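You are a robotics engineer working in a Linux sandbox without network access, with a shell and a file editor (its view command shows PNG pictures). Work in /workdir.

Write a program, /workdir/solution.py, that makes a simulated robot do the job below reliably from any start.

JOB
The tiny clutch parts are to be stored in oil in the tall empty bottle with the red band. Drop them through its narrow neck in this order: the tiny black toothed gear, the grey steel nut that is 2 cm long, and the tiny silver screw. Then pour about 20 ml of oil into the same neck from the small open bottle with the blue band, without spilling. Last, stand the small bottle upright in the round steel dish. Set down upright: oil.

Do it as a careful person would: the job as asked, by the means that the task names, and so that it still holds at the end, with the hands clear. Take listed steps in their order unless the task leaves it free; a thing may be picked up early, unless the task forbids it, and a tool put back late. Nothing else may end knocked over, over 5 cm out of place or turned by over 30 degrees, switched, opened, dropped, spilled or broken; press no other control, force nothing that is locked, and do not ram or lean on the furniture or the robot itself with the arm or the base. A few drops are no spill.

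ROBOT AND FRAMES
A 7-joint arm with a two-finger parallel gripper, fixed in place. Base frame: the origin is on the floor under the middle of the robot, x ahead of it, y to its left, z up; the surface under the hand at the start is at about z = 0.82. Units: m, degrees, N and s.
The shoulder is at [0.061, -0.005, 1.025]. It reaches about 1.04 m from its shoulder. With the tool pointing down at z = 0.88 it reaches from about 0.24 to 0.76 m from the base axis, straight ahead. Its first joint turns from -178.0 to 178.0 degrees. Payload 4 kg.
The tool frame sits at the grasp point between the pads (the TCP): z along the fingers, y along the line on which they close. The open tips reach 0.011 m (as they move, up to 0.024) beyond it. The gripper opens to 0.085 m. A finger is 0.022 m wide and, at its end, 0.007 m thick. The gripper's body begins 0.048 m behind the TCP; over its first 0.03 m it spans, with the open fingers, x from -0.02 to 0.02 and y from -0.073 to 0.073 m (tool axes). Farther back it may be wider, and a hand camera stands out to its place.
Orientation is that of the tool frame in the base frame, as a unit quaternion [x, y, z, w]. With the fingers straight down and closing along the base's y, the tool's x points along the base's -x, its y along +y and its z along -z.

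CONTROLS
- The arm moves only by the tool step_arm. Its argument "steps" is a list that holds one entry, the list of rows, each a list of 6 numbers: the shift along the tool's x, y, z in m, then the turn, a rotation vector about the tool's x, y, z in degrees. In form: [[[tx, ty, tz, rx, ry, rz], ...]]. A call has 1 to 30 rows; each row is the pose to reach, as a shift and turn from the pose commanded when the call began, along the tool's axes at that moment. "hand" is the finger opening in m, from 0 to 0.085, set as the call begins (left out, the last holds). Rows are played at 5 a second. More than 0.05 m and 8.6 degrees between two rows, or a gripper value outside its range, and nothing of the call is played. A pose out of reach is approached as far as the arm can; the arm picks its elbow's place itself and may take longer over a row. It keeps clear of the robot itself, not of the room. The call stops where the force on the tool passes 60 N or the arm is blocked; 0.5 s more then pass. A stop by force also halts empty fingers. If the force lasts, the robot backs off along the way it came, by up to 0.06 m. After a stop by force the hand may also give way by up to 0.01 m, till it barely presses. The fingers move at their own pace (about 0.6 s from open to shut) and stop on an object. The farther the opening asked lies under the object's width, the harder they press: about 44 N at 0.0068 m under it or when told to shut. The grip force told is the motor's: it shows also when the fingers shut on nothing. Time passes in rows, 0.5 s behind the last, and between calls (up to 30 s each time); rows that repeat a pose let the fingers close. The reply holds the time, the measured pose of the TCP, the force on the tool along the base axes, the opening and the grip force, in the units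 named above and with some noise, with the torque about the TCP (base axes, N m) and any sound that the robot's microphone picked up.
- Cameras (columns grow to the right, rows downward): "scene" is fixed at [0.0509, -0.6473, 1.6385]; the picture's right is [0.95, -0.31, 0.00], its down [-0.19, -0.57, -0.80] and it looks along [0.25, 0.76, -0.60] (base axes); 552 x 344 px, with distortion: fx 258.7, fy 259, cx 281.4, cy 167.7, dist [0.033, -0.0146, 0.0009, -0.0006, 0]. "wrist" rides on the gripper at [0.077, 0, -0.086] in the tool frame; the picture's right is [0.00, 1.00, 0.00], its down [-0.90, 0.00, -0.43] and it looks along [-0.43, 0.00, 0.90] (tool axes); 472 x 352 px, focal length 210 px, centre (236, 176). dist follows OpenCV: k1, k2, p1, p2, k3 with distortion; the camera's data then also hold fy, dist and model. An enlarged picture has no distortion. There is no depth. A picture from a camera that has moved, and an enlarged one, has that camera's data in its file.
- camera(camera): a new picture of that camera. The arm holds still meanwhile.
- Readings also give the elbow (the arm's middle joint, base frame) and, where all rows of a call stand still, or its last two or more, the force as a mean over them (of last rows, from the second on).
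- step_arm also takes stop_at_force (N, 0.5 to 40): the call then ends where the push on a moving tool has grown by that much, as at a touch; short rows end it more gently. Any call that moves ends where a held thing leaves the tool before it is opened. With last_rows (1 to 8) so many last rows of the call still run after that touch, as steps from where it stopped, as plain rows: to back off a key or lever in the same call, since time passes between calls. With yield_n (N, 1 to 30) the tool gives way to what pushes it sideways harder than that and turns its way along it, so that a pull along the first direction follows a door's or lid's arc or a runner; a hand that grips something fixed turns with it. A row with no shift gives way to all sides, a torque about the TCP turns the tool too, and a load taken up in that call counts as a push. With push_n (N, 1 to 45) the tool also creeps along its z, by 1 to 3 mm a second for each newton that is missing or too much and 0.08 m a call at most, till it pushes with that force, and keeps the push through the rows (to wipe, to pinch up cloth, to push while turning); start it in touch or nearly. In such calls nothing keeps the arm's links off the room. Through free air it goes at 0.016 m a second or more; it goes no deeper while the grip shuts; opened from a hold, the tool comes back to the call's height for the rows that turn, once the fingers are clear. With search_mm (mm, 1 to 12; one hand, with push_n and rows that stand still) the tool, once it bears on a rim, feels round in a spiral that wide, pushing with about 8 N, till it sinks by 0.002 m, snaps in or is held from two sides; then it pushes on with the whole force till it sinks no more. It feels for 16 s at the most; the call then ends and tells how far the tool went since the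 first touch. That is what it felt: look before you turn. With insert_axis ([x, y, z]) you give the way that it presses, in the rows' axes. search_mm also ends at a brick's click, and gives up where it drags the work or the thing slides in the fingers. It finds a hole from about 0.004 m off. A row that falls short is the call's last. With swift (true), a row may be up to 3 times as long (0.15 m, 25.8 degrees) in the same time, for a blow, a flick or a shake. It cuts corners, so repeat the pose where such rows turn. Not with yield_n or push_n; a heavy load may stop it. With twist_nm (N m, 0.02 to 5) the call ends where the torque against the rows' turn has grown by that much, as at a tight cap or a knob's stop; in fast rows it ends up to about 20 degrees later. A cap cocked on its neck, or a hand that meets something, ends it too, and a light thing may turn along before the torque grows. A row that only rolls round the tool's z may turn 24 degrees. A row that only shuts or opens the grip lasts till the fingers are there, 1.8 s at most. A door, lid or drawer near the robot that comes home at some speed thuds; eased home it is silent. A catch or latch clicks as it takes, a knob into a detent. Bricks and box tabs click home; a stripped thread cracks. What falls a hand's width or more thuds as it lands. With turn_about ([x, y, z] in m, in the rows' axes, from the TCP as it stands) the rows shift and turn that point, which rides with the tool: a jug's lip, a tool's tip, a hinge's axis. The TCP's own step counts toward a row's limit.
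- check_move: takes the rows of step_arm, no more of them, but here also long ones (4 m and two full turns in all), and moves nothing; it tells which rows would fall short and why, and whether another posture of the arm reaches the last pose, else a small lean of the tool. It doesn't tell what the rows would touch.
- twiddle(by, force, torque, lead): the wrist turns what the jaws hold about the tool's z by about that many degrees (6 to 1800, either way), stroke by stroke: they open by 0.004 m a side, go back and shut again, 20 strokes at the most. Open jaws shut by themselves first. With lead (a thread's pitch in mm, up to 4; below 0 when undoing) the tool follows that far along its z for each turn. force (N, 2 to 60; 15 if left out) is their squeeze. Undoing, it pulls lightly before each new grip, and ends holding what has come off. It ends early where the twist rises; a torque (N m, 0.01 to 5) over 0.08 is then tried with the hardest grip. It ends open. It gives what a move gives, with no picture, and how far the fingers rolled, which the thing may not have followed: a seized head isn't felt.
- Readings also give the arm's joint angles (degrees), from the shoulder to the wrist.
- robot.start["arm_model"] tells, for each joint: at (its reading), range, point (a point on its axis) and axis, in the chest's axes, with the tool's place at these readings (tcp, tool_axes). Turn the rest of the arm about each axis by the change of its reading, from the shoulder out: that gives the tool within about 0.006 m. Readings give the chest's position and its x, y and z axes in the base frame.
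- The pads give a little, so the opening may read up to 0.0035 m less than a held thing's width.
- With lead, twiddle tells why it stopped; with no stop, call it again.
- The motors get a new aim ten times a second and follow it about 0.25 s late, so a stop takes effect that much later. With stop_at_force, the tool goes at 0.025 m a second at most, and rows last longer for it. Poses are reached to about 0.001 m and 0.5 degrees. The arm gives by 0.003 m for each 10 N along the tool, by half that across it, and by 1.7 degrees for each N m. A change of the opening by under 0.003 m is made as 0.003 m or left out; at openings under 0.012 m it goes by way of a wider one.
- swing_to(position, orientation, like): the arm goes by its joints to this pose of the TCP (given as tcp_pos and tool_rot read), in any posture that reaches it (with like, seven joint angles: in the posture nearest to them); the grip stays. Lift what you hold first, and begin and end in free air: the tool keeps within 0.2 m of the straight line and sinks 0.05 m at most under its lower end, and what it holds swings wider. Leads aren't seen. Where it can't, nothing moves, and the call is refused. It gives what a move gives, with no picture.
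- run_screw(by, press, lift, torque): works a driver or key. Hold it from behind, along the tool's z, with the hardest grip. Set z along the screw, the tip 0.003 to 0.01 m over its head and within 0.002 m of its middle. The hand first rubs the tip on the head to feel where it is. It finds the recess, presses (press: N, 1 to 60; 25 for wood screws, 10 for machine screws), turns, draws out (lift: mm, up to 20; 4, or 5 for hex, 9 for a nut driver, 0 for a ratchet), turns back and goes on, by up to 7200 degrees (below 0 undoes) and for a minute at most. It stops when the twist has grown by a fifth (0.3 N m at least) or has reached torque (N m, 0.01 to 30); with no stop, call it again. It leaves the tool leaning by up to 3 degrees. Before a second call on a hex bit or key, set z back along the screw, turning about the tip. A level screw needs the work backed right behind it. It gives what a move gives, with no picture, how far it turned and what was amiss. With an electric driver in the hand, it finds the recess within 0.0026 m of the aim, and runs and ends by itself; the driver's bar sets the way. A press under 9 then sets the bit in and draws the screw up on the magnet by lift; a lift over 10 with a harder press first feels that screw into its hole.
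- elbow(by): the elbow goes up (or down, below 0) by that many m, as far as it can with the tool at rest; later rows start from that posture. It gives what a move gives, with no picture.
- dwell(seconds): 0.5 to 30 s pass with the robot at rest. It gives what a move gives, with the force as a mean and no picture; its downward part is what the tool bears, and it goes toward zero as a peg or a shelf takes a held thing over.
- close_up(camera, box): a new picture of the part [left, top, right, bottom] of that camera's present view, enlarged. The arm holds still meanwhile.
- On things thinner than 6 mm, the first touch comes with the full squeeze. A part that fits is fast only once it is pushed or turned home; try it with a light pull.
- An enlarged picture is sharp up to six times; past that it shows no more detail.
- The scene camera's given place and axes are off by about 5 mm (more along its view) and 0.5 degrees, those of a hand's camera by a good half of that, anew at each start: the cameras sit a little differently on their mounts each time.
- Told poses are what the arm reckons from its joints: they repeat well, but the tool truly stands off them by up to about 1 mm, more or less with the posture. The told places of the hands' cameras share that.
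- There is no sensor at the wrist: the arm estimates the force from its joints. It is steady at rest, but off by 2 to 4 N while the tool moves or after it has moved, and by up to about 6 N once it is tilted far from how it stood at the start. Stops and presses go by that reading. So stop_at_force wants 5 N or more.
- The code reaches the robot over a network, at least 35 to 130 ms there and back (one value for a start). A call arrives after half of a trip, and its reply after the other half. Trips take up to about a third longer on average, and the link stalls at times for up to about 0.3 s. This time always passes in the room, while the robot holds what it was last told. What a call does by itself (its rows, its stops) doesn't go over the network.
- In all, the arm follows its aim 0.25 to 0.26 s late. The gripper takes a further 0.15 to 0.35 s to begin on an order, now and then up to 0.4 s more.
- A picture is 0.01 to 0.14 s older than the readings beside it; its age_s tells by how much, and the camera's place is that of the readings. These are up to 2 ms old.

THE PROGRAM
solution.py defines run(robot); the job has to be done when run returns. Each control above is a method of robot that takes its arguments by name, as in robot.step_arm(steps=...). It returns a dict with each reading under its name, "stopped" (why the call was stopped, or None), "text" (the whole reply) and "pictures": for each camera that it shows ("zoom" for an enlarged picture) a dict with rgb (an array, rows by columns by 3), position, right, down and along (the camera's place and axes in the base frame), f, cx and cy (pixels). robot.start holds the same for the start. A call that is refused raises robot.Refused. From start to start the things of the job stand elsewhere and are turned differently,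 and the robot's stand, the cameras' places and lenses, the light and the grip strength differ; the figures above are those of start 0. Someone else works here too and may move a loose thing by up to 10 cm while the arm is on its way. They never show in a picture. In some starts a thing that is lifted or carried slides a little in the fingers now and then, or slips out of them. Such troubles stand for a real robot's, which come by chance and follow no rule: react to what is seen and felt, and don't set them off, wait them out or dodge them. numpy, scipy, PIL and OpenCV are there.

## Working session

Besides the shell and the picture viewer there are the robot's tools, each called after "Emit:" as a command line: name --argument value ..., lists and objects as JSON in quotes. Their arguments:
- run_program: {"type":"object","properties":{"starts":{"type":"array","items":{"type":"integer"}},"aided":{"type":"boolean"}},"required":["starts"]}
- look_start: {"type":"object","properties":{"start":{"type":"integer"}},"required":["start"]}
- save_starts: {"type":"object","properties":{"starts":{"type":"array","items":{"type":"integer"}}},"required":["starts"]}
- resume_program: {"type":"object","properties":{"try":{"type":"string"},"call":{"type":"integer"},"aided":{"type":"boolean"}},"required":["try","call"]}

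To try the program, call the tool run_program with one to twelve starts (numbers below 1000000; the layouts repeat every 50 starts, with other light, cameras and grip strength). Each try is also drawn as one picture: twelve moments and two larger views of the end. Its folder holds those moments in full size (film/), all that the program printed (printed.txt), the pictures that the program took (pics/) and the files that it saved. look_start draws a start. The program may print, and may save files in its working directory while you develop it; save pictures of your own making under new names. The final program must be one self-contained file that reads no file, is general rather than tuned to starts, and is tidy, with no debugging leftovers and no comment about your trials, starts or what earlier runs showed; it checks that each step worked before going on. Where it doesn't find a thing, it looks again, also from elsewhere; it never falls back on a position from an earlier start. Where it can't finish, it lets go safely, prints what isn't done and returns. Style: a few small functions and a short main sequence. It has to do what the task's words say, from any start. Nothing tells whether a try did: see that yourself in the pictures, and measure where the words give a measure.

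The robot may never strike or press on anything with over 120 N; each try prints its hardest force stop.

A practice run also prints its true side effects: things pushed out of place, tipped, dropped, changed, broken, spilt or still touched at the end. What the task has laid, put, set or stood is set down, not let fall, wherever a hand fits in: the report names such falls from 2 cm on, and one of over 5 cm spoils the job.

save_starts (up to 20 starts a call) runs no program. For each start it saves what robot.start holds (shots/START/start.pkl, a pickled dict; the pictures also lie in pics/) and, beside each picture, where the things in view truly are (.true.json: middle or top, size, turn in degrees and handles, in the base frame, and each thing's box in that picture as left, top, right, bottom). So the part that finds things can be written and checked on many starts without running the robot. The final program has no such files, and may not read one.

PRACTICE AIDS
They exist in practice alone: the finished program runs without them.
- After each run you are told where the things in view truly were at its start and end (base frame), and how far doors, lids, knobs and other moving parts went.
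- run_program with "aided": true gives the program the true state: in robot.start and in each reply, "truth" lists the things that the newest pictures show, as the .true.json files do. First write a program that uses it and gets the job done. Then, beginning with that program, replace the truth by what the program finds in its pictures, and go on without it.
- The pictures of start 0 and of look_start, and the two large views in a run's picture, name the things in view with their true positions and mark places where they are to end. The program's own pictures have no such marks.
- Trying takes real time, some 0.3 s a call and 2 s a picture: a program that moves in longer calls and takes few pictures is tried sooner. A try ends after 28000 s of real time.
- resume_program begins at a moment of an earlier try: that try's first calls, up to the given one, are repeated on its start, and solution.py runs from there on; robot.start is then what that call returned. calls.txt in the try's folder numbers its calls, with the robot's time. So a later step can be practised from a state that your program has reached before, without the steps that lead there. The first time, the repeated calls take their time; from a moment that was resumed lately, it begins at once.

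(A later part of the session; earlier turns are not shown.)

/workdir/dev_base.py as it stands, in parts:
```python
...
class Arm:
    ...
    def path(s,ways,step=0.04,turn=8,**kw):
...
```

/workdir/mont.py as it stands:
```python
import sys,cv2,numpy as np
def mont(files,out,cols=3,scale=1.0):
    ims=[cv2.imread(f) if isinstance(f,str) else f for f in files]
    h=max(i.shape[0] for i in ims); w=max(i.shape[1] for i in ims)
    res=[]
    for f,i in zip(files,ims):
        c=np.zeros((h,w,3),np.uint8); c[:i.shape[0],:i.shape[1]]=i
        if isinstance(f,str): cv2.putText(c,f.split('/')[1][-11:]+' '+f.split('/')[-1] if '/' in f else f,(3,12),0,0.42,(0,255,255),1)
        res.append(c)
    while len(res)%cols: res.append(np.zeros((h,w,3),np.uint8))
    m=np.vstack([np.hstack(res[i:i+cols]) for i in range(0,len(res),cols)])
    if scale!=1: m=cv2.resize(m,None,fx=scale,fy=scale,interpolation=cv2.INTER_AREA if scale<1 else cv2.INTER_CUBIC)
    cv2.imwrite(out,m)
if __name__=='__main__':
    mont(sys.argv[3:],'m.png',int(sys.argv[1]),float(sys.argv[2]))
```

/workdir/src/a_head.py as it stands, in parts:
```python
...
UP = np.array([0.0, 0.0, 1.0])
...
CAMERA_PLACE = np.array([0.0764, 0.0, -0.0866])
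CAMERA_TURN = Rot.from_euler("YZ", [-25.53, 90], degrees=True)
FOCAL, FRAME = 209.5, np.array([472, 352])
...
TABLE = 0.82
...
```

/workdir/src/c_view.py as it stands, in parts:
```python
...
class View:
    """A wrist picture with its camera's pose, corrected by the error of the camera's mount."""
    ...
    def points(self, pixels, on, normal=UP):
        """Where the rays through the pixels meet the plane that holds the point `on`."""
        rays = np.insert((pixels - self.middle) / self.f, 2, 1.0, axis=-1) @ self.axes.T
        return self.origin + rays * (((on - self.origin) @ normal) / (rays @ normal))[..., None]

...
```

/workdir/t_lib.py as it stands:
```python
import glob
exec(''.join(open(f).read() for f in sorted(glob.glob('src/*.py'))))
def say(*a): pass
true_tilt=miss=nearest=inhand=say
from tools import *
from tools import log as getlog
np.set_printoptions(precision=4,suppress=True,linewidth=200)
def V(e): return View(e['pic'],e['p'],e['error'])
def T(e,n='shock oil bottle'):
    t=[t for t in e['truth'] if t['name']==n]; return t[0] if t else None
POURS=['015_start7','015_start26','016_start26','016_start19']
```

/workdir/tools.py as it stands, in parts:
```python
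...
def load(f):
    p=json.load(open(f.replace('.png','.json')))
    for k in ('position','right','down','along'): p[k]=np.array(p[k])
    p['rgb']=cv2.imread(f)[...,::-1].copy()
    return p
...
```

Emit:
run_program --starts '[30,31,32,33,34,35,36,37,38,39,40,41]' --aided false

```text
start 30: the program ran to its end; ended at 372 s after 276 calls; force stops 0; side effects: none; picture: runs/034_start30/film.png
truly, at the start (base frame, m): fuel bottle middle [0.413, -0.155, 0.904], turned -60.0 degrees; shock oil bottle middle [0.369, 0.178, 0.864], turned 173.0 degrees; steel parts dish middle [0.551, -0.12, 0.832], turned 172.0 degrees
truly, at the end (base frame, m): fuel bottle middle [0.413, -0.155, 0.904], turned -60.0 degrees; shock oil bottle middle [0.551, -0.12, 0.868], turned 19.0 degrees; steel parts dish middle [0.551, -0.12, 0.832], turned 172.0 degrees; nitro engine middle [0.702, -0.087, 0.865], turned -110.0 degrees; clutch shoe middle [0.667, 0.096, 0.822], turned -51.0 degrees; cup washer middle [0.683, 0.101, 0.821], turned -90.0 degrees; clutch shoe middle [0.669, 0.122, 0.822], turned -54.0 degrees; rear foam wheel middle [0.759, 0.054, 0.85], turned -57.0 degrees; clutch bell middle [0.722, 0.108, 0.833], turned -90.0 degrees; flywheel middle [0.695, 0.146, 0.826], turned -54.0 degrees; rear belt pulley middle [0.767, 0.107, 0.852], turned to 1.9 degrees (shut 0.0, open 360.0); rear left suspension arm middle [0.783, 0.071, 0.839], turned to -0.0 degrees (shut 0.0, open 4.0); exhaust coupler middle [0.681, 0.183, 0.833], turned -90.0 degrees; exhaust coupler middle [0.668, 0.2, 0.833], turned -90.0 degrees; exhaust coupler middle [0.655, 0.215, 0.833], turned -90.0 degrees; battery box lid middle [0.718, 0.21, 0.86], turned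 -57.0 degrees
truly, parts that move: bench scale tare button slides from 0 (shut) to 2 (open) mm: -0 at the start, -0 to -0 on the way, -0 at the end; rear belt pulley turns from 0 (shut) to 360 (open) degrees: 1.9 at the start, 1.9 to 1.9 on the way, 1.9 at the end; rear left suspension arm turns from 0 (shut) to 4 (open) degrees: -0 at the start, -0 to -0 on the way, -0 at the end; front left suspension arm turns from 0 (shut) to 4 (open) degrees: -0 at the start, -0 to -0 on the way, -0 at the end; tank lid turns from 0 (shut) to 85 (open) degrees: -0 at the start, -0 to -0 on the way, -0 at the end; front belt pulley turns from 0 (shut) to 360 (open) degrees: 1.4 at the start, 1.4 to 1.4 on the way, 1.4 at the end; front left tie rod turns from -20 (shut) to 20 (open) degrees: 0 at the start, 0 to 0 on the way, 0 at the end; front right suspension arm turns from 0 (shut) to 4 (open) degrees: -0 at the start, -0 to -0 on the way, -0 at the end

start 31: the program ran to its end; ended at 359 s after 267 calls; force stops 0; side effects: none; picture: runs/034_start31/film.png
truly, at the start (base frame, m): fuel bottle middle [0.38, -0.154, 0.904], turned -176.0 degrees; shock oil bottle middle [0.494, 0.203, 0.864], turned -169.0 degrees; steel parts dish middle [0.553, -0.333, 0.832], turned 58.0 degrees
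truly, at the end (base frame, m): fuel bottle middle [0.38, -0.154, 0.904], turned -176.0 degrees; shock oil bottle middle [0.553, -0.332, 0.868], turned 133.0 degrees; steel parts dish middle [0.553, -0.333, 0.832], turned 58.0 degrees; nitro engine middle [0.702, -0.137, 0.865], turned -110.0 degrees; bench scale middle [0.78, -0.415, 0.829], turned -90.0 degrees; shop rag middle [0.663, -0.617, 0.823], its own corners [[0.558, -0.519, 0.823], [0.563, -0.716, 0.823], [0.761, -0.712, 0.824], [0.757, -0.515, 0.823]], 100% lying open; clutch shoe middle [0.667, 0.046, 0.822], turned -51.0 degrees; rear foam wheel middle [0.759, 0.004, 0.85], turned -57.0 degrees
truly, parts that move: rear belt pulley turns from 0 (shut) to 360 (open) degrees: 1.9 at the start, 1.9 to 1.9 on the way, 1.9 at the end; front left suspension arm turns from 0 (shut) to 4 (open) degrees: -0 at the start, -0 to -0 on the way, -0 at the end; tank lid turns from 0 (shut) to 85 (open) degrees: -0 at the start, -0 to -0 on the way, -0 at the end; front right suspension arm turns from 0 (shut) to 4 (open) degrees: -0 at the start, -0 to -0 on the way, -0 at the end; front right steering knuckle turns from -18 (shut) to 18 (open) degrees: -0 at the start, -0 to -0 on the way, -0 at the end; rear left suspension arm turns from 0 (shut) to 4 (open) degrees: -0 at the start, -0 to -0 on the way, -0 at the end; bench scale tare button slides from 0 (shut) to 2 (open) mm: -0 at the start, -0 to -0 on the way, -0 at the end; front belt pulley turns from 0 (shut) to 360 (open) degrees: 1.4 at the start, 1.4 to 1.4 on the way, 1.4 at the end

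start 32: the program ran to its end; ended at 372 s after 273 calls; force stops 0; side effects: none; picture: runs/034_start32/film.png
truly, at the start (base frame, m): fuel bottle middle [0.351, 0.148, 0.904], turned 94.0 degrees; shock oil bottle middle [0.365, 0.337, 0.864], turned -60.0 degrees; steel parts dish middle [0.545, -0.183, 0.832], turned -56.0 degrees; front foam wheel middle [0.616, 0.273, 0.85], turned -57.0 degrees
truly, at the end (base frame, m): fuel bottle middle [0.351, 0.148, 0.904], turned 94.0 degrees; shock oil bottle middle [0.545, -0.182, 0.868], turned -127.0 degrees; steel parts dish middle [0.545, -0.183, 0.832], turned -56.0 degrees; nitro engine middle [0.702, -0.087, 0.865], turned -110.0 degrees; clutch shoe middle [0.667, 0.096, 0.822], turned -51.0 degrees; clutch shoe middle [0.669, 0.122, 0.822], turned -54.0 degrees; clutch bell middle [0.722, 0.108, 0.833], turned -90.0 degrees; bench scale middle [0.78, -0.365, 0.829], turned -90.0 degrees; flywheel middle [0.695, 0.146, 0.826], turned -54.0 degrees
truly, parts that move: front belt pulley turns from 0 (shut) to 360 (open) degrees: 1.4 at the start, 1.4 to 1.4 on the way, 1.4 at the end; front left suspension arm turns from 0 (shut) to 4 (open) degrees: -0 at the start, -0 to -0 on the way, -0 at the end; tank lid turns from 0 (shut) to 85 (open) degrees: -0 at the start, -0 to -0 on the way, -0 at the end; rear belt pulley turns from 0 (shut) to 360 (open) degrees: 1.9 at the start, 1.9 to 1.9 on the way, 1.9 at the end; rear left suspension arm turns from 0 (shut) to 4 (open) degrees: -0 at the start, -0 to -0 on the way, -0 at the end; front left steering knuckle turns from -18 (shut) to 18 (open) degrees: -0 at the start, -0 to -0 on the way, -0 at the end; front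 left tie rod turns from -20 (shut) to 20 (open) degrees: 0 at the start, 0 to 0 on the way, 0 at the end; front right suspension arm turns from 0 (shut) to 4 (open) degrees: -0 at the start, -0 to -0 on the way, -0 at the end

start 33: the program ran to its end; ended at 381 s after 296 calls; force stops 0; side effects: none; picture: runs/034_start33/film.png
truly, at the start (base frame, m): fuel bottle middle [0.423, 0.198, 0.904], turned 86.0 degrees; shock oil bottle middle [0.298, 0.285, 0.864], turned 155.0 degrees; steel parts dish middle [0.554, -0.146, 0.832], turned 100.0 degrees
truly, at the end (base frame, m): fuel bottle middle [0.423, 0.199, 0.904], turned 87.0 degrees; shock oil bottle middle [0.554, -0.144, 0.868], turned 90.0 degrees; steel parts dish middle [0.554, -0.146, 0.832], turned 100.0 degrees; nitro engine middle [0.702, -0.087, 0.865], turned -110.0 degrees; clutch shoe middle [0.667, 0.096, 0.822], turned -51.0 degrees; thrust ring middle [0.692, 0.084, 0.821], turned -90.0 degrees; cup washer middle [0.683, 0.101, 0.821], turned -90.0 degrees; clutch shoe middle [0.669, 0.122, 0.822], turned -54.0 degrees; rear foam wheel middle [0.759, 0.054, 0.85], turned -57.0 degrees; clutch bell middle [0.722, 0.108, 0.833], turned -90.0 degrees; flywheel middle [0.695, 0.146, 0.826], turned -54.0 degrees; rear left suspension arm middle [0.783, 0.071, 0.839], turned to -0.0 degrees (shut 0.0, open 4.0); rear belt pulley middle [0.767, 0.107, 0.852], turned to 1.9 degrees (shut 0.0, open 360.0); exhaust coupler middle [0.681, 0.183, 0.833], turned -90.0 degrees
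truly, parts that move: rear belt pulley turns from 0 (shut) to 360 (open) degrees: 1.9 at the start, 1.9 to 1.9 on the way, 1.9 at the end; rear left suspension arm turns from 0 (shut) to 4 (open) degrees: -0 at the start, -0 to -0 on the way, -0 at the end; front belt pulley turns from 0 (shut) to 360 (open) degrees: 1.4 at the start, 1.4 to 1.4 on the way, 1.4 at the end; front left suspension arm turns from 0 (shut) to 4 (open) degrees: -0 at the start, -0 to -0 on the way, -0 at the end; tank lid turns from 0 (shut) to 85 (open) degrees: -0 at the start, -0 to -0 on the way, -0 at the end; front right suspension arm turns from 0 (shut) to 4 (open) degrees: -0 at the start, -0 to -0 on the way, -0 at the end; brake lever turns from 0 (shut) to 25 (open) degrees: -0 at the start, -0 to -0 on the way, -0 at the end; spur gear turns from 0 (shut) to 360 (open) degrees: 1.9 at the start, 1.9 to 1.9 on the way, 1.9 at the end

start 34: the program ran to its end; ended at 447 s after 323 calls; force stops 0; side effects: none; picture: runs/034_start34/film.png
truly, at the start (base frame, m): fuel bottle middle [0.468, 0.123, 0.904], turned -155.0 degrees; shock oil bottle middle [0.295, 0.178, 0.864], turned 98.0 degrees; steel parts dish middle [0.581, -0.247, 0.832], turned -93.0 degrees
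truly, at the end (base frame, m): fuel bottle middle [0.469, 0.122, 0.904], turned -155.0 degrees; shock oil bottle middle [0.581, -0.249, 0.868], turned 15.0 degrees; steel parts dish middle [0.581, -0.247, 0.832], turned -93.0 degrees; nitro engine middle [0.702, -0.087, 0.865], turned -110.0 degrees; bench scale middle [0.78, -0.365, 0.829], turned -90.0 degrees; clutch shoe middle [0.667, 0.096, 0.822], turned -51.0 degrees; rear foam wheel middle [0.759, 0.054, 0.85], turned -57.0 degrees; clutch shoe middle [0.669, 0.122, 0.822], turned -54.0 degrees; shop rag middle [0.662, -0.567, 0.823], its own corners [[0.558, -0.469, 0.823], [0.563, -0.666, 0.823], [0.761, -0.662, 0.824], [0.756, -0.465, 0.823]], 100% lying open; clutch bell middle [0.722, 0.108, 0.833], turned -90.0 degrees
truly, parts that move: front belt pulley turns from 0 (shut) to 360 (open) degrees: 1.4 at the start, 1.4 to 1.4 on the way, 1.4 at the end; front left suspension arm turns from 0 (shut) to 4 (open) degrees: -0 at the start, -0 to -0 on the way, -0 at the end; tank lid turns from 0 (shut) to 85 (open) degrees: -0 at the start, -0 to -0 on the way, -0 at the end; rear belt pulley turns from 0 (shut) to 360 (open) degrees: 1.9 at the start, 1.9 to 1.9 on the way, 1.9 at the end; rear left suspension arm turns from 0 (shut) to 4 (open) degrees: -0 at the start, -0 to -0 on the way, -0 at the end; brake lever turns from 0 (shut) to 25 (open) degrees: -0 at the start, -0 to -0 on the way, -0 at the end; bench scale tare button slides from 0 (shut) to 2 (open) mm: -0 at the start, -0 to -0 on the way, -0 at the end; front left steering knuckle turns from -18 (shut) to 18 (open) degrees: -0 at the start, -0 to -0 on the way, -0 at the end

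start 35: the program ran to its end; ended at 1688 s after 1050 calls; force stops 0; side effects: none; picture: runs/034_start35/film.png
truly, at the start (base frame, m): fuel bottle middle [0.537, 0.168, 0.904], turned 129.0 degrees; shock oil bottle middle [0.358, 0.393, 0.864], turned 16.0 degrees; steel parts dish middle [0.598, -0.287, 0.832], turned 78.0 degrees; front foam wheel middle [0.666, 0.273, 0.85], turned -57.0 degrees
truly, at the end (base frame, m): fuel bottle middle [0.537, 0.168, 0.904], turned 129.0 degrees; shock oil bottle middle [0.598, -0.287, 0.868], turned -65.0 degrees; steel parts dish middle [0.598, -0.287, 0.832], turned 78.0 degrees; nitro engine middle [0.752, -0.087, 0.865], turned -110.0 degrees; bench scale tare button middle [0.744, -0.42, 0.839], slid to -0.0 (shut 0.0, open 0.002); bench scale middle [0.83, -0.365, 0.829], turned -90.0 degrees; shop rag middle [0.712, -0.567, 0.823], its own corners [[0.608, -0.469, 0.823], [0.613, -0.666, 0.823], [0.811, -0.662, 0.824], [0.806, -0.465, 0.823]], 100% lying open
truly, parts that move: front belt pulley turns from 0 (shut) to 360 (open) degrees: 1.4 at the start, 1.4 to 1.4 on the way, 1.4 at the end; front left suspension arm turns from 0 (shut) to 4 (open) degrees: -0 at the start, -0 to -0 on the way, -0 at the end; tank lid turns from 0 (shut) to 85 (open) degrees: -0 at the start, -0 to -0 on the way, -0 at the end; rear belt pulley turns from 0 (shut) to 360 (open) degrees: 1.9 at the start, 1.9 to 1.9 on the way, 1.9 at the end; rear left suspension arm turns from 0 (shut) to 4 (open) degrees: -0 at the start, -0 to -0 on the way, -0 at the end; bench scale tare button slides from 0 (shut) to 2 (open) mm: -0 at the start, -0 to -0 on the way, -0 at the end; front right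 suspension arm turns from 0 (shut) to 4 (open) degrees: -0 at the start, -0 to -0 on the way, -0 at the end; sanding arm turns from 0 (shut) to 18 (open) degrees: -0 at the start, -0 to -0 on the way, -0 at the end

start 36: the program ran to its end; ended at 1658 s after 982 calls; force stops 0; side effects: none; picture: runs/034_start36/film.png
truly, at the start (base frame, m): fuel bottle middle [0.339, 0.148, 0.904], turned -48.0 degrees; shock oil bottle middle [0.384, 0.007, 0.864], turned 139.0 degrees; steel parts dish middle [0.549, -0.17, 0.832], turned 140.0 degrees
truly, at the end (base frame, m): fuel bottle middle [0.34, 0.149, 0.904], turned -48.0 degrees; shock oil bottle middle [0.384, 0.007, 0.864], turned 139.0 degrees; steel parts dish middle [0.549, -0.17, 0.832], turned 140.0 degrees
truly, parts that move: front left suspension arm turns from 0 (shut) to 4 (open) degrees: -0 at the start, -0 to -0 on the way, -0 at the end; front belt pulley turns from 0 (shut) to 360 (open) degrees: 1.4 at the start, 1.4 to 1.4 on the way, 1.4 at the end; tank lid turns from 0 (shut) to 85 (open) degrees: -0 at the start, -0 to -0 on the way, -0 at the end; rear belt pulley turns from 0 (shut) to 360 (open) degrees: 1.9 at the start, 1.9 to 1.9 on the way, 1.9 at the end; rear left suspension arm turns from 0 (shut) to 4 (open) degrees: -0 at the start, -0 to -0 on the way, -0 at the end; brake lever turns from 0 (shut) to 25 (open) degrees: -0 at the start, -0 to -0 on the way, -0 at the end; front right suspension arm turns from 0 (shut) to 4 (open) degrees: -0 at the start, -0 to -0 on the way, -0 at the end; front left axle turns from 0 (shut) to 360 (open) degrees: -1 at the start, -1 to -1 on the way, -1 at the end
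Stopped, as the screw was not found. Not done: drop in the screw, pour the oil, stand the oil bottle in the dish.

start 37: the program ran to its end; ended at 457 s after 319 calls; force stops 0; side effects: none; picture: runs/034_start37/film.png
truly, at the start (base frame, m): fuel bottle middle [0.483, 0.035, 0.904], turned -15.0 degrees; shock oil bottle middle [0.504, 0.424, 0.864], turned -12.0 degrees; steel parts dish middle [0.617, -0.39, 0.832], turned 37.0 degrees
truly, at the end (base frame, m): fuel bottle middle [0.483, 0.035, 0.904], turned -15.0 degrees; shock oil bottle middle [0.617, -0.388, 0.868], turned -105.0 degrees; steel parts dish middle [0.617, -0.39, 0.832], turned 37.0 degrees; bench scale tare button middle [0.744, -0.47, 0.839], slid to -0.0 (shut 0.0, open 0.002); nitro engine middle [0.752, -0.137, 0.865], turned -110.0 degrees; bench scale middle [0.83, -0.415, 0.829], turned -90.0 degrees; shop rag middle [0.713, -0.617, 0.823], its own corners [[0.608, -0.519, 0.823], [0.613, -0.716, 0.823], [0.811, -0.712, 0.824], [0.807, -0.515, 0.823]], 100% lying open; tyre sander switch middle [0.966, -0.375, 0.888], slid to 0.0 (shut 0.0, open 0.012)
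truly, parts that move: front belt pulley turns from 0 (shut) to 360 (open) degrees: 1.4 at the start, 1.4 to 1.4 on the way, 1.4 at the end; front left suspension arm turns from 0 (shut) to 4 (open) degrees: -0 at the start, -0 to -0 on the way, -0 at the end; rear belt pulley turns from 0 (shut) to 360 (open) degrees: 1.9 at the start, 1.9 to 1.9 on the way, 1.9 at the end; tank lid turns from 0 (shut) to 85 (open) degrees: -0 at the start, -0 to -0 on the way, -0 at the end; front right suspension arm turns from 0 (shut) to 4 (open) degrees: -0 at the start, -0 to -0 on the way, -0 at the end; front left steering knuckle turns from -18 (shut) to 18 (open) degrees: -0 at the start, -0 to -0 on the way, -0 at the end; front left tie rod turns from -20 (shut) to 20 (open) degrees: 0 at the start, 0 to 0 on the way, 0 at the end; bench scale tare button slides from 0 (shut) to 2 (open) mm: -0 at the start, -0 to -0 on the way, -0 at the end

start 38: the program ran to its end; ended at 368 s after 275 calls; force stops 0; side effects: none; picture: runs/034_start38/film.png
truly, at the start (base frame, m): fuel bottle middle [0.381, 0.094, 0.904], turned -147.0 degrees; shock oil bottle middle [0.47, 0.279, 0.864], turned -57.0 degrees; steel parts dish middle [0.619, -0.251, 0.832], turned 84.0 degrees
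truly, at the end (base frame, m): fuel bottle middle [0.381, 0.094, 0.904], turned -147.0 degrees; shock oil bottle middle [0.619, -0.251, 0.868], turned -116.0 degrees; steel parts dish middle [0.619, -0.251, 0.832], turned 84.0 degrees; nitro engine middle [0.702, -0.137, 0.865], turned -110.0 degrees; rear foam wheel middle [0.759, 0.004, 0.85], turned -57.0 degrees; clutch shoe middle [0.667, 0.046, 0.822], turned -51.0 degrees; thrust ring middle [0.692, 0.034, 0.821], turned -90.0 degrees; bench scale middle [0.78, -0.415, 0.829], turned -90.0 degrees; cup washer middle [0.683, 0.051, 0.821], turned -90.0 degrees; clutch shoe middle [0.669, 0.072, 0.822], turned -54.0 degrees; clutch bell middle [0.722, 0.058, 0.833], turned -90.0 degrees; rear left suspension arm middle [0.783, 0.021, 0.839], turned to -0.0 degrees (shut 0.0, open 4.0); rear belt pulley middle [0.767, 0.057, 0.852], turned to 1.9 degrees (shut 0.0, open 360.0); flywheel middle [0.695, 0.096, 0.826], turned -54.0 degrees; exhaust pipe middle [0.895, -0.161, 0.833], turned -84.0 degrees; tyre sander switch middle [0.916, -0.375, 0.888], slid to 0.0 (shut 0.0, open 0.012)
truly, parts that move: front belt pulley turns from 0 (shut) to 360 (open) degrees: 1.4 at the start, 1.4 to 1.4 on the way, 1.4 at the end; front left suspension arm turns from 0 (shut) to 4 (open) degrees: -0 at the start, -0 to -0 on the way, -0 at the end; tank lid turns from 0 (shut) to 85 (open) degrees: -0 at the start, -0 to -0 on the way, -0 at the end; rear belt pulley turns from 0 (shut) to 360 (open) degrees: 1.9 at the start, 1.9 to 1.9 on the way, 1.9 at the end; rear left suspension arm turns from 0 (shut) to 4 (open) degrees: -0 at the start, -0 to -0 on the way, -0 at the end; brake lever turns from 0 (shut) to 25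 (open) degrees: -0 at the start, -0 to -0 on the way, -0 at the end; front right suspension arm turns from 0 (shut) to 4 (open) degrees: -0 at the start, -0 to -0 on the way, -0 at the end; bench scale tare button slides from 0 (shut) to 2 (open) mm: -0 at the start, -0 to -0 on the way, -0 at the end

start 39: the program ran to its end; ended at 386 s after 288 calls; force stops 0; side effects: none; picture: runs/034_start39/film.png
truly, at the start (base frame, m): fuel bottle middle [0.336, -0.194, 0.904], turned 178.0 degrees; shock oil bottle middle [0.429, -0.099, 0.864], turned -174.0 degrees; steel parts dish middle [0.574, -0.405, 0.832], turned -70.0 degrees
truly, at the end (base frame, m): fuel bottle middle [0.336, -0.194, 0.904], turned 178.0 degrees; shock oil bottle middle [0.574, -0.404, 0.868], turned 162.0 degrees; steel parts dish middle [0.574, -0.405, 0.832], turned -70.0 degrees; nitro engine middle [0.702, -0.187, 0.865], turned -110.0 degrees; bench scale middle [0.78, -0.465, 0.829], turned -90.0 degrees; shop rag middle [0.662, -0.667, 0.823], its own corners [[0.558, -0.569, 0.823], [0.562, -0.766, 0.823], [0.761, -0.762, 0.824], [0.756, -0.565, 0.823]], 100% lying open; rear foam wheel middle [0.759, -0.046, 0.85], turned -57.0 degrees; clutch shoe middle [0.667, -0.004, 0.822], turned -51.0 degrees; thrust ring middle [0.692, -0.016, 0.821], turned -90.0 degrees
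truly, parts that move: tank lid turns from 0 (shut) to 85 (open) degrees: -0 at the start, -0 to -0 on the way, -0 at the end; rear belt pulley turns from 0 (shut) to 360 (open) degrees: 1.9 at the start, 1.9 to 1.9 on the way, 1.9 at the end; front belt pulley turns from 0 (shut) to 360 (open) degrees: 1.4 at the start, 1.4 to 1.4 on the way, 1.4 at the end; front left suspension arm turns from 0 (shut) to 4 (open) degrees: -0 at the start, -0 to -0 on the way, -0 at the end; rear left suspension arm turns from 0 (shut) to 4 (open) degrees: -0 at the start, -0 to -0 on the way, -0 at the end; front right suspension arm turns from 0 (shut) to 4 (open) degrees: -0 at the start, -0 to -0 on the way, -0 at the end; front right steering knuckle turns from -18 (shut) to 18 (open) degrees: -0 at the start, -0 to -0 on the way, -0 at the end; front left steering knuckle turns from -18 (shut) to 18 (open) degrees: -0 at the start, -0 to -0 on the way, -0 at the end

start 40: the program ran to its end; ended at 771 s after 462 calls; force stops 0; side effects: oil bottle tipped; spilled 18 ml or g; oil bottle was dropped, not set down; something was spilt; picture: runs/034_start40/film.png
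truly, at the start (base frame, m): fuel bottle middle [0.333, 0.001, 0.904], turned 151.0 degrees; clutch nut middle [0.619, 0.154, 0.83], turned -80.0 degrees; shock oil bottle middle [0.391, 0.444, 0.864], turned -26.0 degrees; steel parts dish middle [0.525, -0.233, 0.832], turned 84.0 degrees
truly, at the end (base frame, m): fuel bottle middle [0.333, 0.001, 0.904], turned 151.0 degrees; shock oil bottle middle [0.389, 0.483, 0.839], turned 6.0 degrees; steel parts dish middle [0.525, -0.233, 0.832], turned 84.0 degrees
truly, parts that move: front left steering knuckle turns from -18 (shut) to 18 (open) degrees: -0 at the start, -0 to -0 on the way, -0 at the end; front belt pulley turns from 0 (shut) to 360 (open) degrees: 1.4 at the start, 1.4 to 1.4 on the way, 1.4 at the end; front left tie rod turns from -20 (shut) to 20 (open) degrees: 0 at the start, 0 to 0 on the way, 0 at the end; front left suspension arm turns from 0 (shut) to 4 (open) degrees: -0 at the start, -0 to -0 on the way, -0 at the end; rear belt pulley turns from 0 (shut) to 360 (open) degrees: 1.9 at the start, 1.9 to 1.9 on the way, 1.9 at the end; rear left suspension arm turns from 0 (shut) to 4 (open) degrees: -0 at the start, -0 to -0 on the way, -0 at the end; brake lever turns from 0 (shut) to 25 (open) degrees: -0 at the start, -0 to -0 on the way, -0 at the end; sanding arm turns from 0 (shut) to 18 (open) degrees: -0 at the start, -0 to -0 on the way, -0 at the end
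Stopped, as the oil bottle was not found. Not done: pour the oil, stand the oil bottle in the dish.

start 41: the program ran to its end; ended at 428 s after 327 calls; force stops 0; side effects: none; picture: runs/034_start41/film.png
truly, at the start (base frame, m): fuel bottle middle [0.532, -0.133, 0.904], turned -85.0 degrees; shock oil bottle middle [0.554, 0.389, 0.864], turned -121.0 degrees; steel parts dish middle [0.615, -0.372, 0.832], turned 71.0 degrees
truly, at the end (base frame, m): fuel bottle middle [0.532, -0.133, 0.904], turned -85.0 degrees; shock oil bottle middle [0.615, -0.372, 0.868], turned 156.0 degrees; steel parts dish middle [0.615, -0.372, 0.832], turned 71.0 degrees; nitro engine middle [0.752, -0.137, 0.865], turned -110.0 degrees; bench scale middle [0.83, -0.415, 0.829], turned -90.0 degrees; shop rag middle [0.712, -0.617, 0.823], its own corners [[0.608, -0.519, 0.823], [0.613, -0.716, 0.823], [0.811, -0.712, 0.824], [0.806, -0.515, 0.823]], 100% lying open
truly, parts that move: rear belt pulley turns from 0 (shut) to 360 (open) degrees: 1.9 at the start, 1.9 to 1.9 on the way, 1.9 at the end; front belt pulley turns from 0 (shut) to 360 (open) degrees: 1.4 at the start, 1.4 to 1.4 on the way, 1.4 at the end; rear left suspension arm turns from 0 (shut) to 4 (open) degrees: -0 at the start, -0 to -0 on the way, -0 at the end; tank lid turns from 0 (shut) to 85 (open) degrees: -0 at the start, -0 to -0 on the way, -0 at the end; front left suspension arm turns from 0 (shut) to 4 (open) degrees: -0 at the start, -0 to -0 on the way, -0 at the end; front right suspension arm turns from 0 (shut) to 4 (open) degrees: -0 at the start, -0 to -0 on the way, -0 at the end; front left steering knuckle turns from -18 (shut) to 18 (open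) degrees: -0 at the start, -0 to -0 on the way, -0 at the end; front left tie rod turns from -20 (shut) to 20 (open) degrees: 0 at the start, 0 to 0 on the way, 0 at the end
```

```bash
cd /workdir; sed -n 1,90p runs/033_start203/calls.txt | cut -c1-200; cat tools.py
```

```text
1 1.4 s step_arm
2 8.6 s swing_to
3 11.0 s step_arm
4 11.0 s close_up
5 13.7 s step_arm
6 13.8 s close_up
7 15.4 s step_arm
8 15.4 s close_up
9 18.6 s step_arm
10 18.7 s close_up
11 19.9 s step_arm
12 19.9 s close_up
13 23.2 s step_arm
14 23.2 s close_up
15 26.4 s step_arm
16 26.5 s close_up
17 27.7 s step_arm
18 27.8 s close_up
19 31.5 s step_arm
20 31.5 s close_up
21 33.9 s step_arm
22 34.0 s close_up
23 37.1 s step_arm
24 37.1 s close_up
25 39.9 s step_arm
26 40.0 s close_up
27 42.9 s step_arm
28 42.9 s close_up
29 47.0 s step_arm
30 47.0 s close_up
31 51.3 s step_arm
32 51.4 s close_up
33 55.9 s step_arm
34 56.0 s close_up
35 58.9 s step_arm
36 59.0 s close_up
37 62.6 s step_arm
38 62.6 s close_up
39 65.0 s step_arm
40 65.1 s close_up
41 67.5 s step_arm
42 67.6 s close_up
43 70.0 s step_arm
44 70.0 s close_up
45 72.5 s step_arm
46 72.5 s close_up
47 74.9 s step_arm
48 74.9 s close_up
49 77.4 s step_arm
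50 77.4 s close_up
51 81.0 s step_arm
52 81.1 s close_up
53 83.5 s step_arm
54 83.6 s close_up
55 87.2 s step_arm
56 87.2 s close_up
57 89.7 s step_arm
58 89.8 s close_up
59 93.4 s step_arm
60 93.4 s close_up
61 95.9 s step_arm
62 95.9 s close_up
63 98.4 s step_arm
64 98.4 s close_up
65 102.0 s step_arm
66 102.1 s close_up
67 104.6 s step_arm
68 104.6 s close_up
69 108.8 s step_arm
70 108.9 s close_up
71 112.5 s step_arm
72 112.5 s close_up
73 115.1 s step_arm
74 115.1 s close_up
75 118.0 s step_arm
76 118.0 s close_up
77 120.8 s step_arm
78 120.9 s close_up
79 123.2 s step_arm
80 123.3 s close_up
81 125.6 s step_arm
82 125.7 s close_up
83 128.5 s step_arm
84 131.4 s step_arm
85 136.4 s step_arm
86 138.7 s step_arm
87 140.3 s step_arm
88 142.6 s step_arm
89 146.2 s step_arm
90 146.2 s close_up
import json,cv2,numpy as np,glob,pickle
from mont import mont
def load(f):
    p=json.load(open(f.replace('.png','.json')))
    for k in ('position','right','down','along'): p[k]=np.array(p[k])
    p['rgb']=cv2.imread(f)[...,::-1].copy()
    return p
def log(run): return pickle.load(open(glob.glob(f'runs/{run}*/log.pkl')[0] if '/' not in run else run+'/log.pkl','rb'))
def lab(e,txt=None):
    im=np.ascontiguousarray(e['pic']['rgb'][...,::-1]); cv2.putText(im,txt or e['tag'],(3,14),0,0.5,(0,255,255),1); return im
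```

```bash
cd /workdir; cat mont.py; ls runs/034_start40/pics | wc -l; ls runs/034_start40/pics | head; cat runs/034_start40/pics/$(ls runs/034_start40/pics | grep json | sed -n 30p); cat dev_hook.py
```

```text
import sys,cv2,numpy as np
def mont(files,out,cols=3,scale=1.0):
    ims=[cv2.imread(f) if isinstance(f,str) else f for f in files]
    h=max(i.shape[0] for i in ims); w=max(i.shape[1] for i in ims)
    res=[]
    for f,i in zip(files,ims):
        c=np.zeros((h,w,3),np.uint8); c[:i.shape[0],:i.shape[1]]=i
        if isinstance(f,str): cv2.putText(c,f.split('/')[1][-11:]+' '+f.split('/')[-1] if '/' in f else f,(3,12),0,0.42,(0,255,255),1)
        res.append(c)
    while len(res)%cols: res.append(np.zeros((h,w,3),np.uint8))
    m=np.vstack([np.hstack(res[i:i+cols]) for i in range(0,len(res),cols)])
    if scale!=1: m=cv2.resize(m,None,fx=scale,fy=scale,interpolation=cv2.INTER_AREA if scale<1 else cv2.INTER_CUBIC)
    cv2.imwrite(out,m)
if __name__=='__main__':
    mont(sys.argv[3:],'m.png',int(sys.argv[1]),float(sys.argv[2]))
438
000_scene.json
000_scene.png
000_wrist.json
000_wrist.png
005_zoom.json
005_zoom.png
008_zoom.json
008_zoom.png
010_zoom.json
010_zoom.png
{"position": [0.4952, -0.0206, 1.1399], "right": [-0.054, -0.9986, 0.0012], "down": [-0.9029, 0.0494, 0.4271], "along": [-0.4265, 0.022, -0.9042], "f": 1249.8, "cx": 233.0, "cy": 769.6, "age_s": 0.041}

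# ================= practice harness (not part of the final program)
import pickle, traceback, builtins, inspect
LOG, OUT, TR = [], [], {}
def say(*a):
    OUT.append(' '.join(np.array2string(np.array(x),precision=4,suppress_small=True,max_line_width=200) if isinstance(x,np.ndarray) else (f'{x:.4g}' if isinstance(x,float) else str(x)) for x in a))
def where():
    return '<'.join(f.function for f in inspect.stack(0)[2:8] if f.function not in ('call','look','move','go','run','<genexpr>','<listcomp>','<lambda>'))
TRUE_NAMES={'tall bottle':'fuel bottle','oil bottle':'shock oil bottle','dish':'steel parts dish'}
def miss(name,p):
    t=TR.get(TRUE_NAMES[name]); return (1000*(p[:2]-t['centre'][:2])).round(1) if t and t['centre'] else ''
def nearest(p):
    ts=[t for t in TR.values() if t['centre']]
    if not ts: return ''
    t=min(ts,key=lambda t:apart(t['centre'],p)); return f"{t['name']} {1000*apart(t['centre'],p):.1f}"
def true_tilt(): return TR.get('shock oil bottle',{}).get('tilt')
def inhand(arm):
    ts=[TR[n] for n in ('pinion gear','clutch nut','clutch screw') if n in TR and TR[n]['centre']]
    if not ts: return ''
    t=min(ts,key=lambda t:np.linalg.norm(arm.pose.point-t['centre'])); return f"{t['name']} off neck {(1000*(np.array(t['centre'])-TR['fuel bottle']['centre'])).round(1)}"
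OIL_RADIUS=0.0178
def yellowness(rgb):
    return (rgb[..., :2].mean(-1) - rgb[..., 2]) / (rgb[..., 1] + rgb[..., 2] + 40)


def level(arm):
    """The oil in the held bottle in ml, from the width of its surface while the bottle is upright."""
    track(arm)
    arm.travel(viewpoint(arm, arm.places[TALL])._replace(pitch=arm.hold.pitch))
    arm.wait(1.5)
    view, _ = track(arm)
    image, turn = yellowness(cv2.GaussianBlur(view.rgb, (0, 0), 0.8)), view.tool * arm.hold.turn
    levels, sides, edges = np.arange(0.008, 0.057, 0.00025), np.r_[50:105:2, -50:-105:-2], []
    for level in levels:
        centre = view.tcp + view.tool.apply(arm.hold.point(level))
        inside, outside = view.sample(image, circle(centre, OIL_RADIUS + np.array([-0.0003, 0.0003]), turn, sides)).T
        edges.append(np.clip(np.nan_to_num(inside - outside), -0.05, 0.05).mean())
    edges=np.array(edges); k=np.flatnonzero(edges>0.6*edges.max())[-1]
    while k>0 and edges[k-1]>=edges[k]: k-=1
    say("LEVEL", 1000 * levels[np.argmax(edges)], float(max(edges)), 'outer', 1000*levels[k])


class Spy:
    def __init__(s, robot):
        s.r=robot; s.start=robot.start; s.Refused=robot.Refused; s.last=robot.start; s.n=0; s.tag=''
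        for t in robot.start.get('truth',[]): TR[t['name']]=t
    def __getattr__(s, name):
        def call(**kw):
            s.n+=1
            r=getattr(s.r,name)(**kw)
            if 'tcp_pos' in r: s.last=r
            if r.get('stopped'): say('  STOP',s.n,where(),r['stopped'][:70],r.get('tcp_pos'))
            if r.get('heard'): say('  heard',s.n,r['heard'])
            for t in r.get('truth',[]) if r.get('pictures') else []:
                o=TR.get(t['name'])
                if o and o['centre'] and t['centre'] and t['name'] in ('fuel bottle','shock oil bottle','steel parts dish','pinion gear','clutch nut','clutch screw') and max(t['centre'][2],o['centre'][2])<0.906 and abs(t['centre'][2]-o['centre'][2])<0.008 and apart(o['centre'],t['centre'])>0.003: say('  MOVED',s.n,t['name'],o['centre'],t['centre'])
                TR[t['name']]=t
            if r.get('pictures'):
                LOG.append(dict(tag=s.tag or where(),n=s.n,pic=list(r['pictures'].values())[0],truth=r.get('truth',[]),p=np.array(s.last['tcp_pos']),q=s.last['tool_rot'],clock=s.last['clock'],width=s.last['width'],joints=s.last['joint angles'],error=ARM[0].error.copy() if ARM else None))
            return r
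        return call
ARM=[]
def _wait(self,seconds): self.reply=self.robot.dwell(seconds=seconds)
Arm.wait=_wait
_init=Arm.__init__
def _spy_init(self,robot): _init(self,robot); ARM[:]=[self]
Arm.__init__=_spy_init
_run=globals().get('dev_main') or run
def run(robot):
    spy=Spy(robot)
    try: _run(spy)
    except Exception: say(traceback.format_exc())
    finally:
        say('end',spy.n,spy.last['clock'])
        pickle.dump(LOG,open('log.pkl','wb')); open('log.txt','w').write('\n'.join(OUT)+'\n')
```

View /workdir/runs/034_start40/film.png

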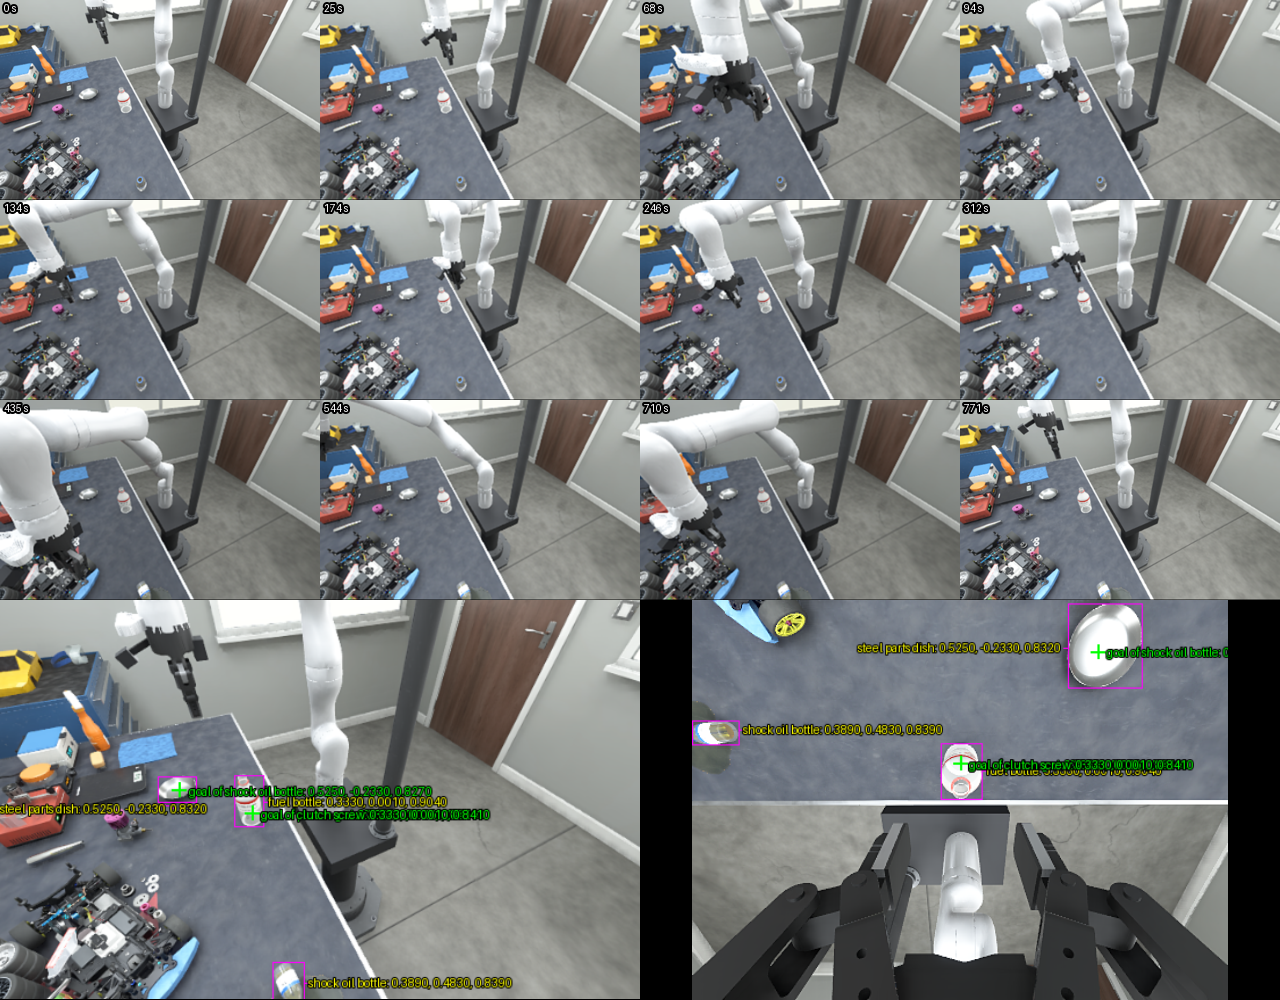

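```bash
cd /workdir && cat > t_pics.py <<'E'
"""t_pics.py RUN first last [cols scale]: list and montage a try's pictures by number"""
from t_lib import *
import sys,os
def view_of(f):
    p=load(f); told=Rot.from_matrix(np.column_stack([p['right'],p['down'],p['along']])); tool=told*CAMERA_TURN.inv()
    v=View(p,p['position']-tool.apply(CAMERA_PLACE),np.zeros(6)); v.name=os.path.basename(f).split('_')[0]
    v.pitch=np.degrees(np.arccos(np.clip(-tool.apply(UP)[2],-1,1))); v.pitch=90-v.pitch if tool.apply([1,0,0])[2]>0 else 90+v.pitch
    return v
def files(r): return sorted(glob.glob(f'runs/{r}/pics/*_zoom.png'),key=lambda f:int(os.path.basename(f).split('_')[0]))
def views(r,a=0,b=1e9): return [view_of(f) for f in files(r) if a<=int(os.path.basename(f).split('_')[0])<=b]
def tag(v,t=None):
    im=np.ascontiguousarray(v.picture['rgb'][...,::-1]); cv2.putText(im,t or f'{v.name} z{v.f/209.5:.1f} p{v.pitch:.0f} h{v.tcp[2]:.3f}',(3,18),0,0.65,(0,255,255),2); return im
if __name__=='__main__':
    V_=views(sys.argv[1],int(sys.argv[2]),int(sys.argv[3]))
    for v in V_: print(v.name,f'zoom {v.f/209.5:.1f} pitch {v.pitch:.0f} tcp',v.tcp.round(3),'aim',v.points(FRAME/2,TABLE*UP)[:2].round(3))
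    if len(sys.argv)>4: mont([tag(v) for v in V_],'m.png',int(sys.argv[4]),float(sys.argv[5]))
E
awk '$2>300 && $2<420' runs/034_start40/calls.txt | tr '\n' ';'; echo; python t_pics.py 034_start40 195 250
```

```text
166 301.6 s step_arm;167 303.3 s step_arm;168 305.7 s step_arm;169 311.7 s step_arm;170 311.8 s close_up;171 313.5 s step_arm;172 315.4 s step_arm;173 317.4 s step_arm;174 319.4 s step_arm;175 320.6 s step_arm;176 323.0 s step_arm;177 323.2 s close_up;178 325.7 s step_arm;179 325.8 s close_up;180 329.5 s step_arm;181 329.6 s close_up;182 332.2 s step_arm;183 332.3 s close_up;184 334.6 s step_arm;185 338.2 s step_arm;186 338.3 s close_up;187 342.0 s step_arm;188 343.0 s step_arm;189 344.2 s swing_to;190 346.2 s step_arm;191 346.4 s close_up;192 348.2 s step_arm;193 350.2 s step_arm;194 350.4 s close_up;195 352.2 s step_arm;196 352.4 s close_up;197 354.5 s step_arm;198 356.7 s step_arm;199 358.6 s step_arm;200 359.6 s step_arm;201 365.6 s swing_to;202 367.3 s step_arm;203 371.1 s step_arm;204 371.3 s close_up;205 371.4 s close_up;206 373.9 s step_arm;207 374.0 s close_up;208 377.0 s step_arm;209 377.2 s close_up;210 381.4 s step_arm;211 381.5 s close_up;212 384.4 s step_arm;213 384.6 s close_up;214 388.7 s step_arm;215 388.8 s close_up;216 391.6 s step_arm;217 391.7 s close_up;218 395.7 s step_arm;219 395.8 s close_up;220 400.6 s step_arm;221 400.7 s close_up;222 403.6 s step_arm;223 403.7 s close_up;224 407.8 s step_arm;225 407.9 s close_up;226 412.6 s step_arm;227 412.7 s close_up;228 415.6 s step_arm;229 415.7 s close_up;
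204 zoom 3.5 pitch 90 tcp [0.334 0.002 1.062] aim [0.267 0.003]
211 zoom 2.5 pitch 90 tcp [0.257 0.002 1.054] aim [0.333 0.003]
213 zoom 2.5 pitch 90 tcp [ 0.264 -0.095  1.053] aim [ 0.333 -0.127]
216 zoom 2.5 pitch 90 tcp [0.265 0.1   1.053] aim [0.334 0.132]
218 zoom 2.5 pitch 90 tcp [0.387 0.002 1.053] aim [0.463 0.003]
221 zoom 3.5 pitch 90 tcp [0.346 0.385 1.054] aim [0.391 0.447]
226 zoom 3.5 pitch 40 tcp [0.345 0.447 0.893] aim [0.431 0.445]
230 zoom 2.5 pitch 40 tcp [0.39  0.446 0.855] aim [0.406 0.445]
232 zoom 2.5 pitch 40 tcp [0.392 0.447 0.885] aim [0.415 0.447]
241 zoom 3.5 pitch 90 tcp [0.344 0.385 1.054] aim [0.391 0.446]
242 zoom 5.9 pitch 90 tcp [0.344 0.385 1.054] aim [0.39  0.447]
244 zoom 1.8 pitch 90 tcp [0.345 0.385 1.214] aim [0.364 0.412]
246 zoom 1.8 pitch 90 tcp [0.329 0.201 1.213] aim [0.357 0.222]
248 zoom 1.8 pitch 70 tcp [0.558 0.42  1.191] aim [0.59  0.447]
250 zoom 1.8 pitch 80 tcp [0.536 0.221 1.202] aim [0.59  0.246]
```

```bash
cd /workdir && python t_pics.py 034_start40 221 242 3 0.95 >/dev/null
```

```text
(no output)
```

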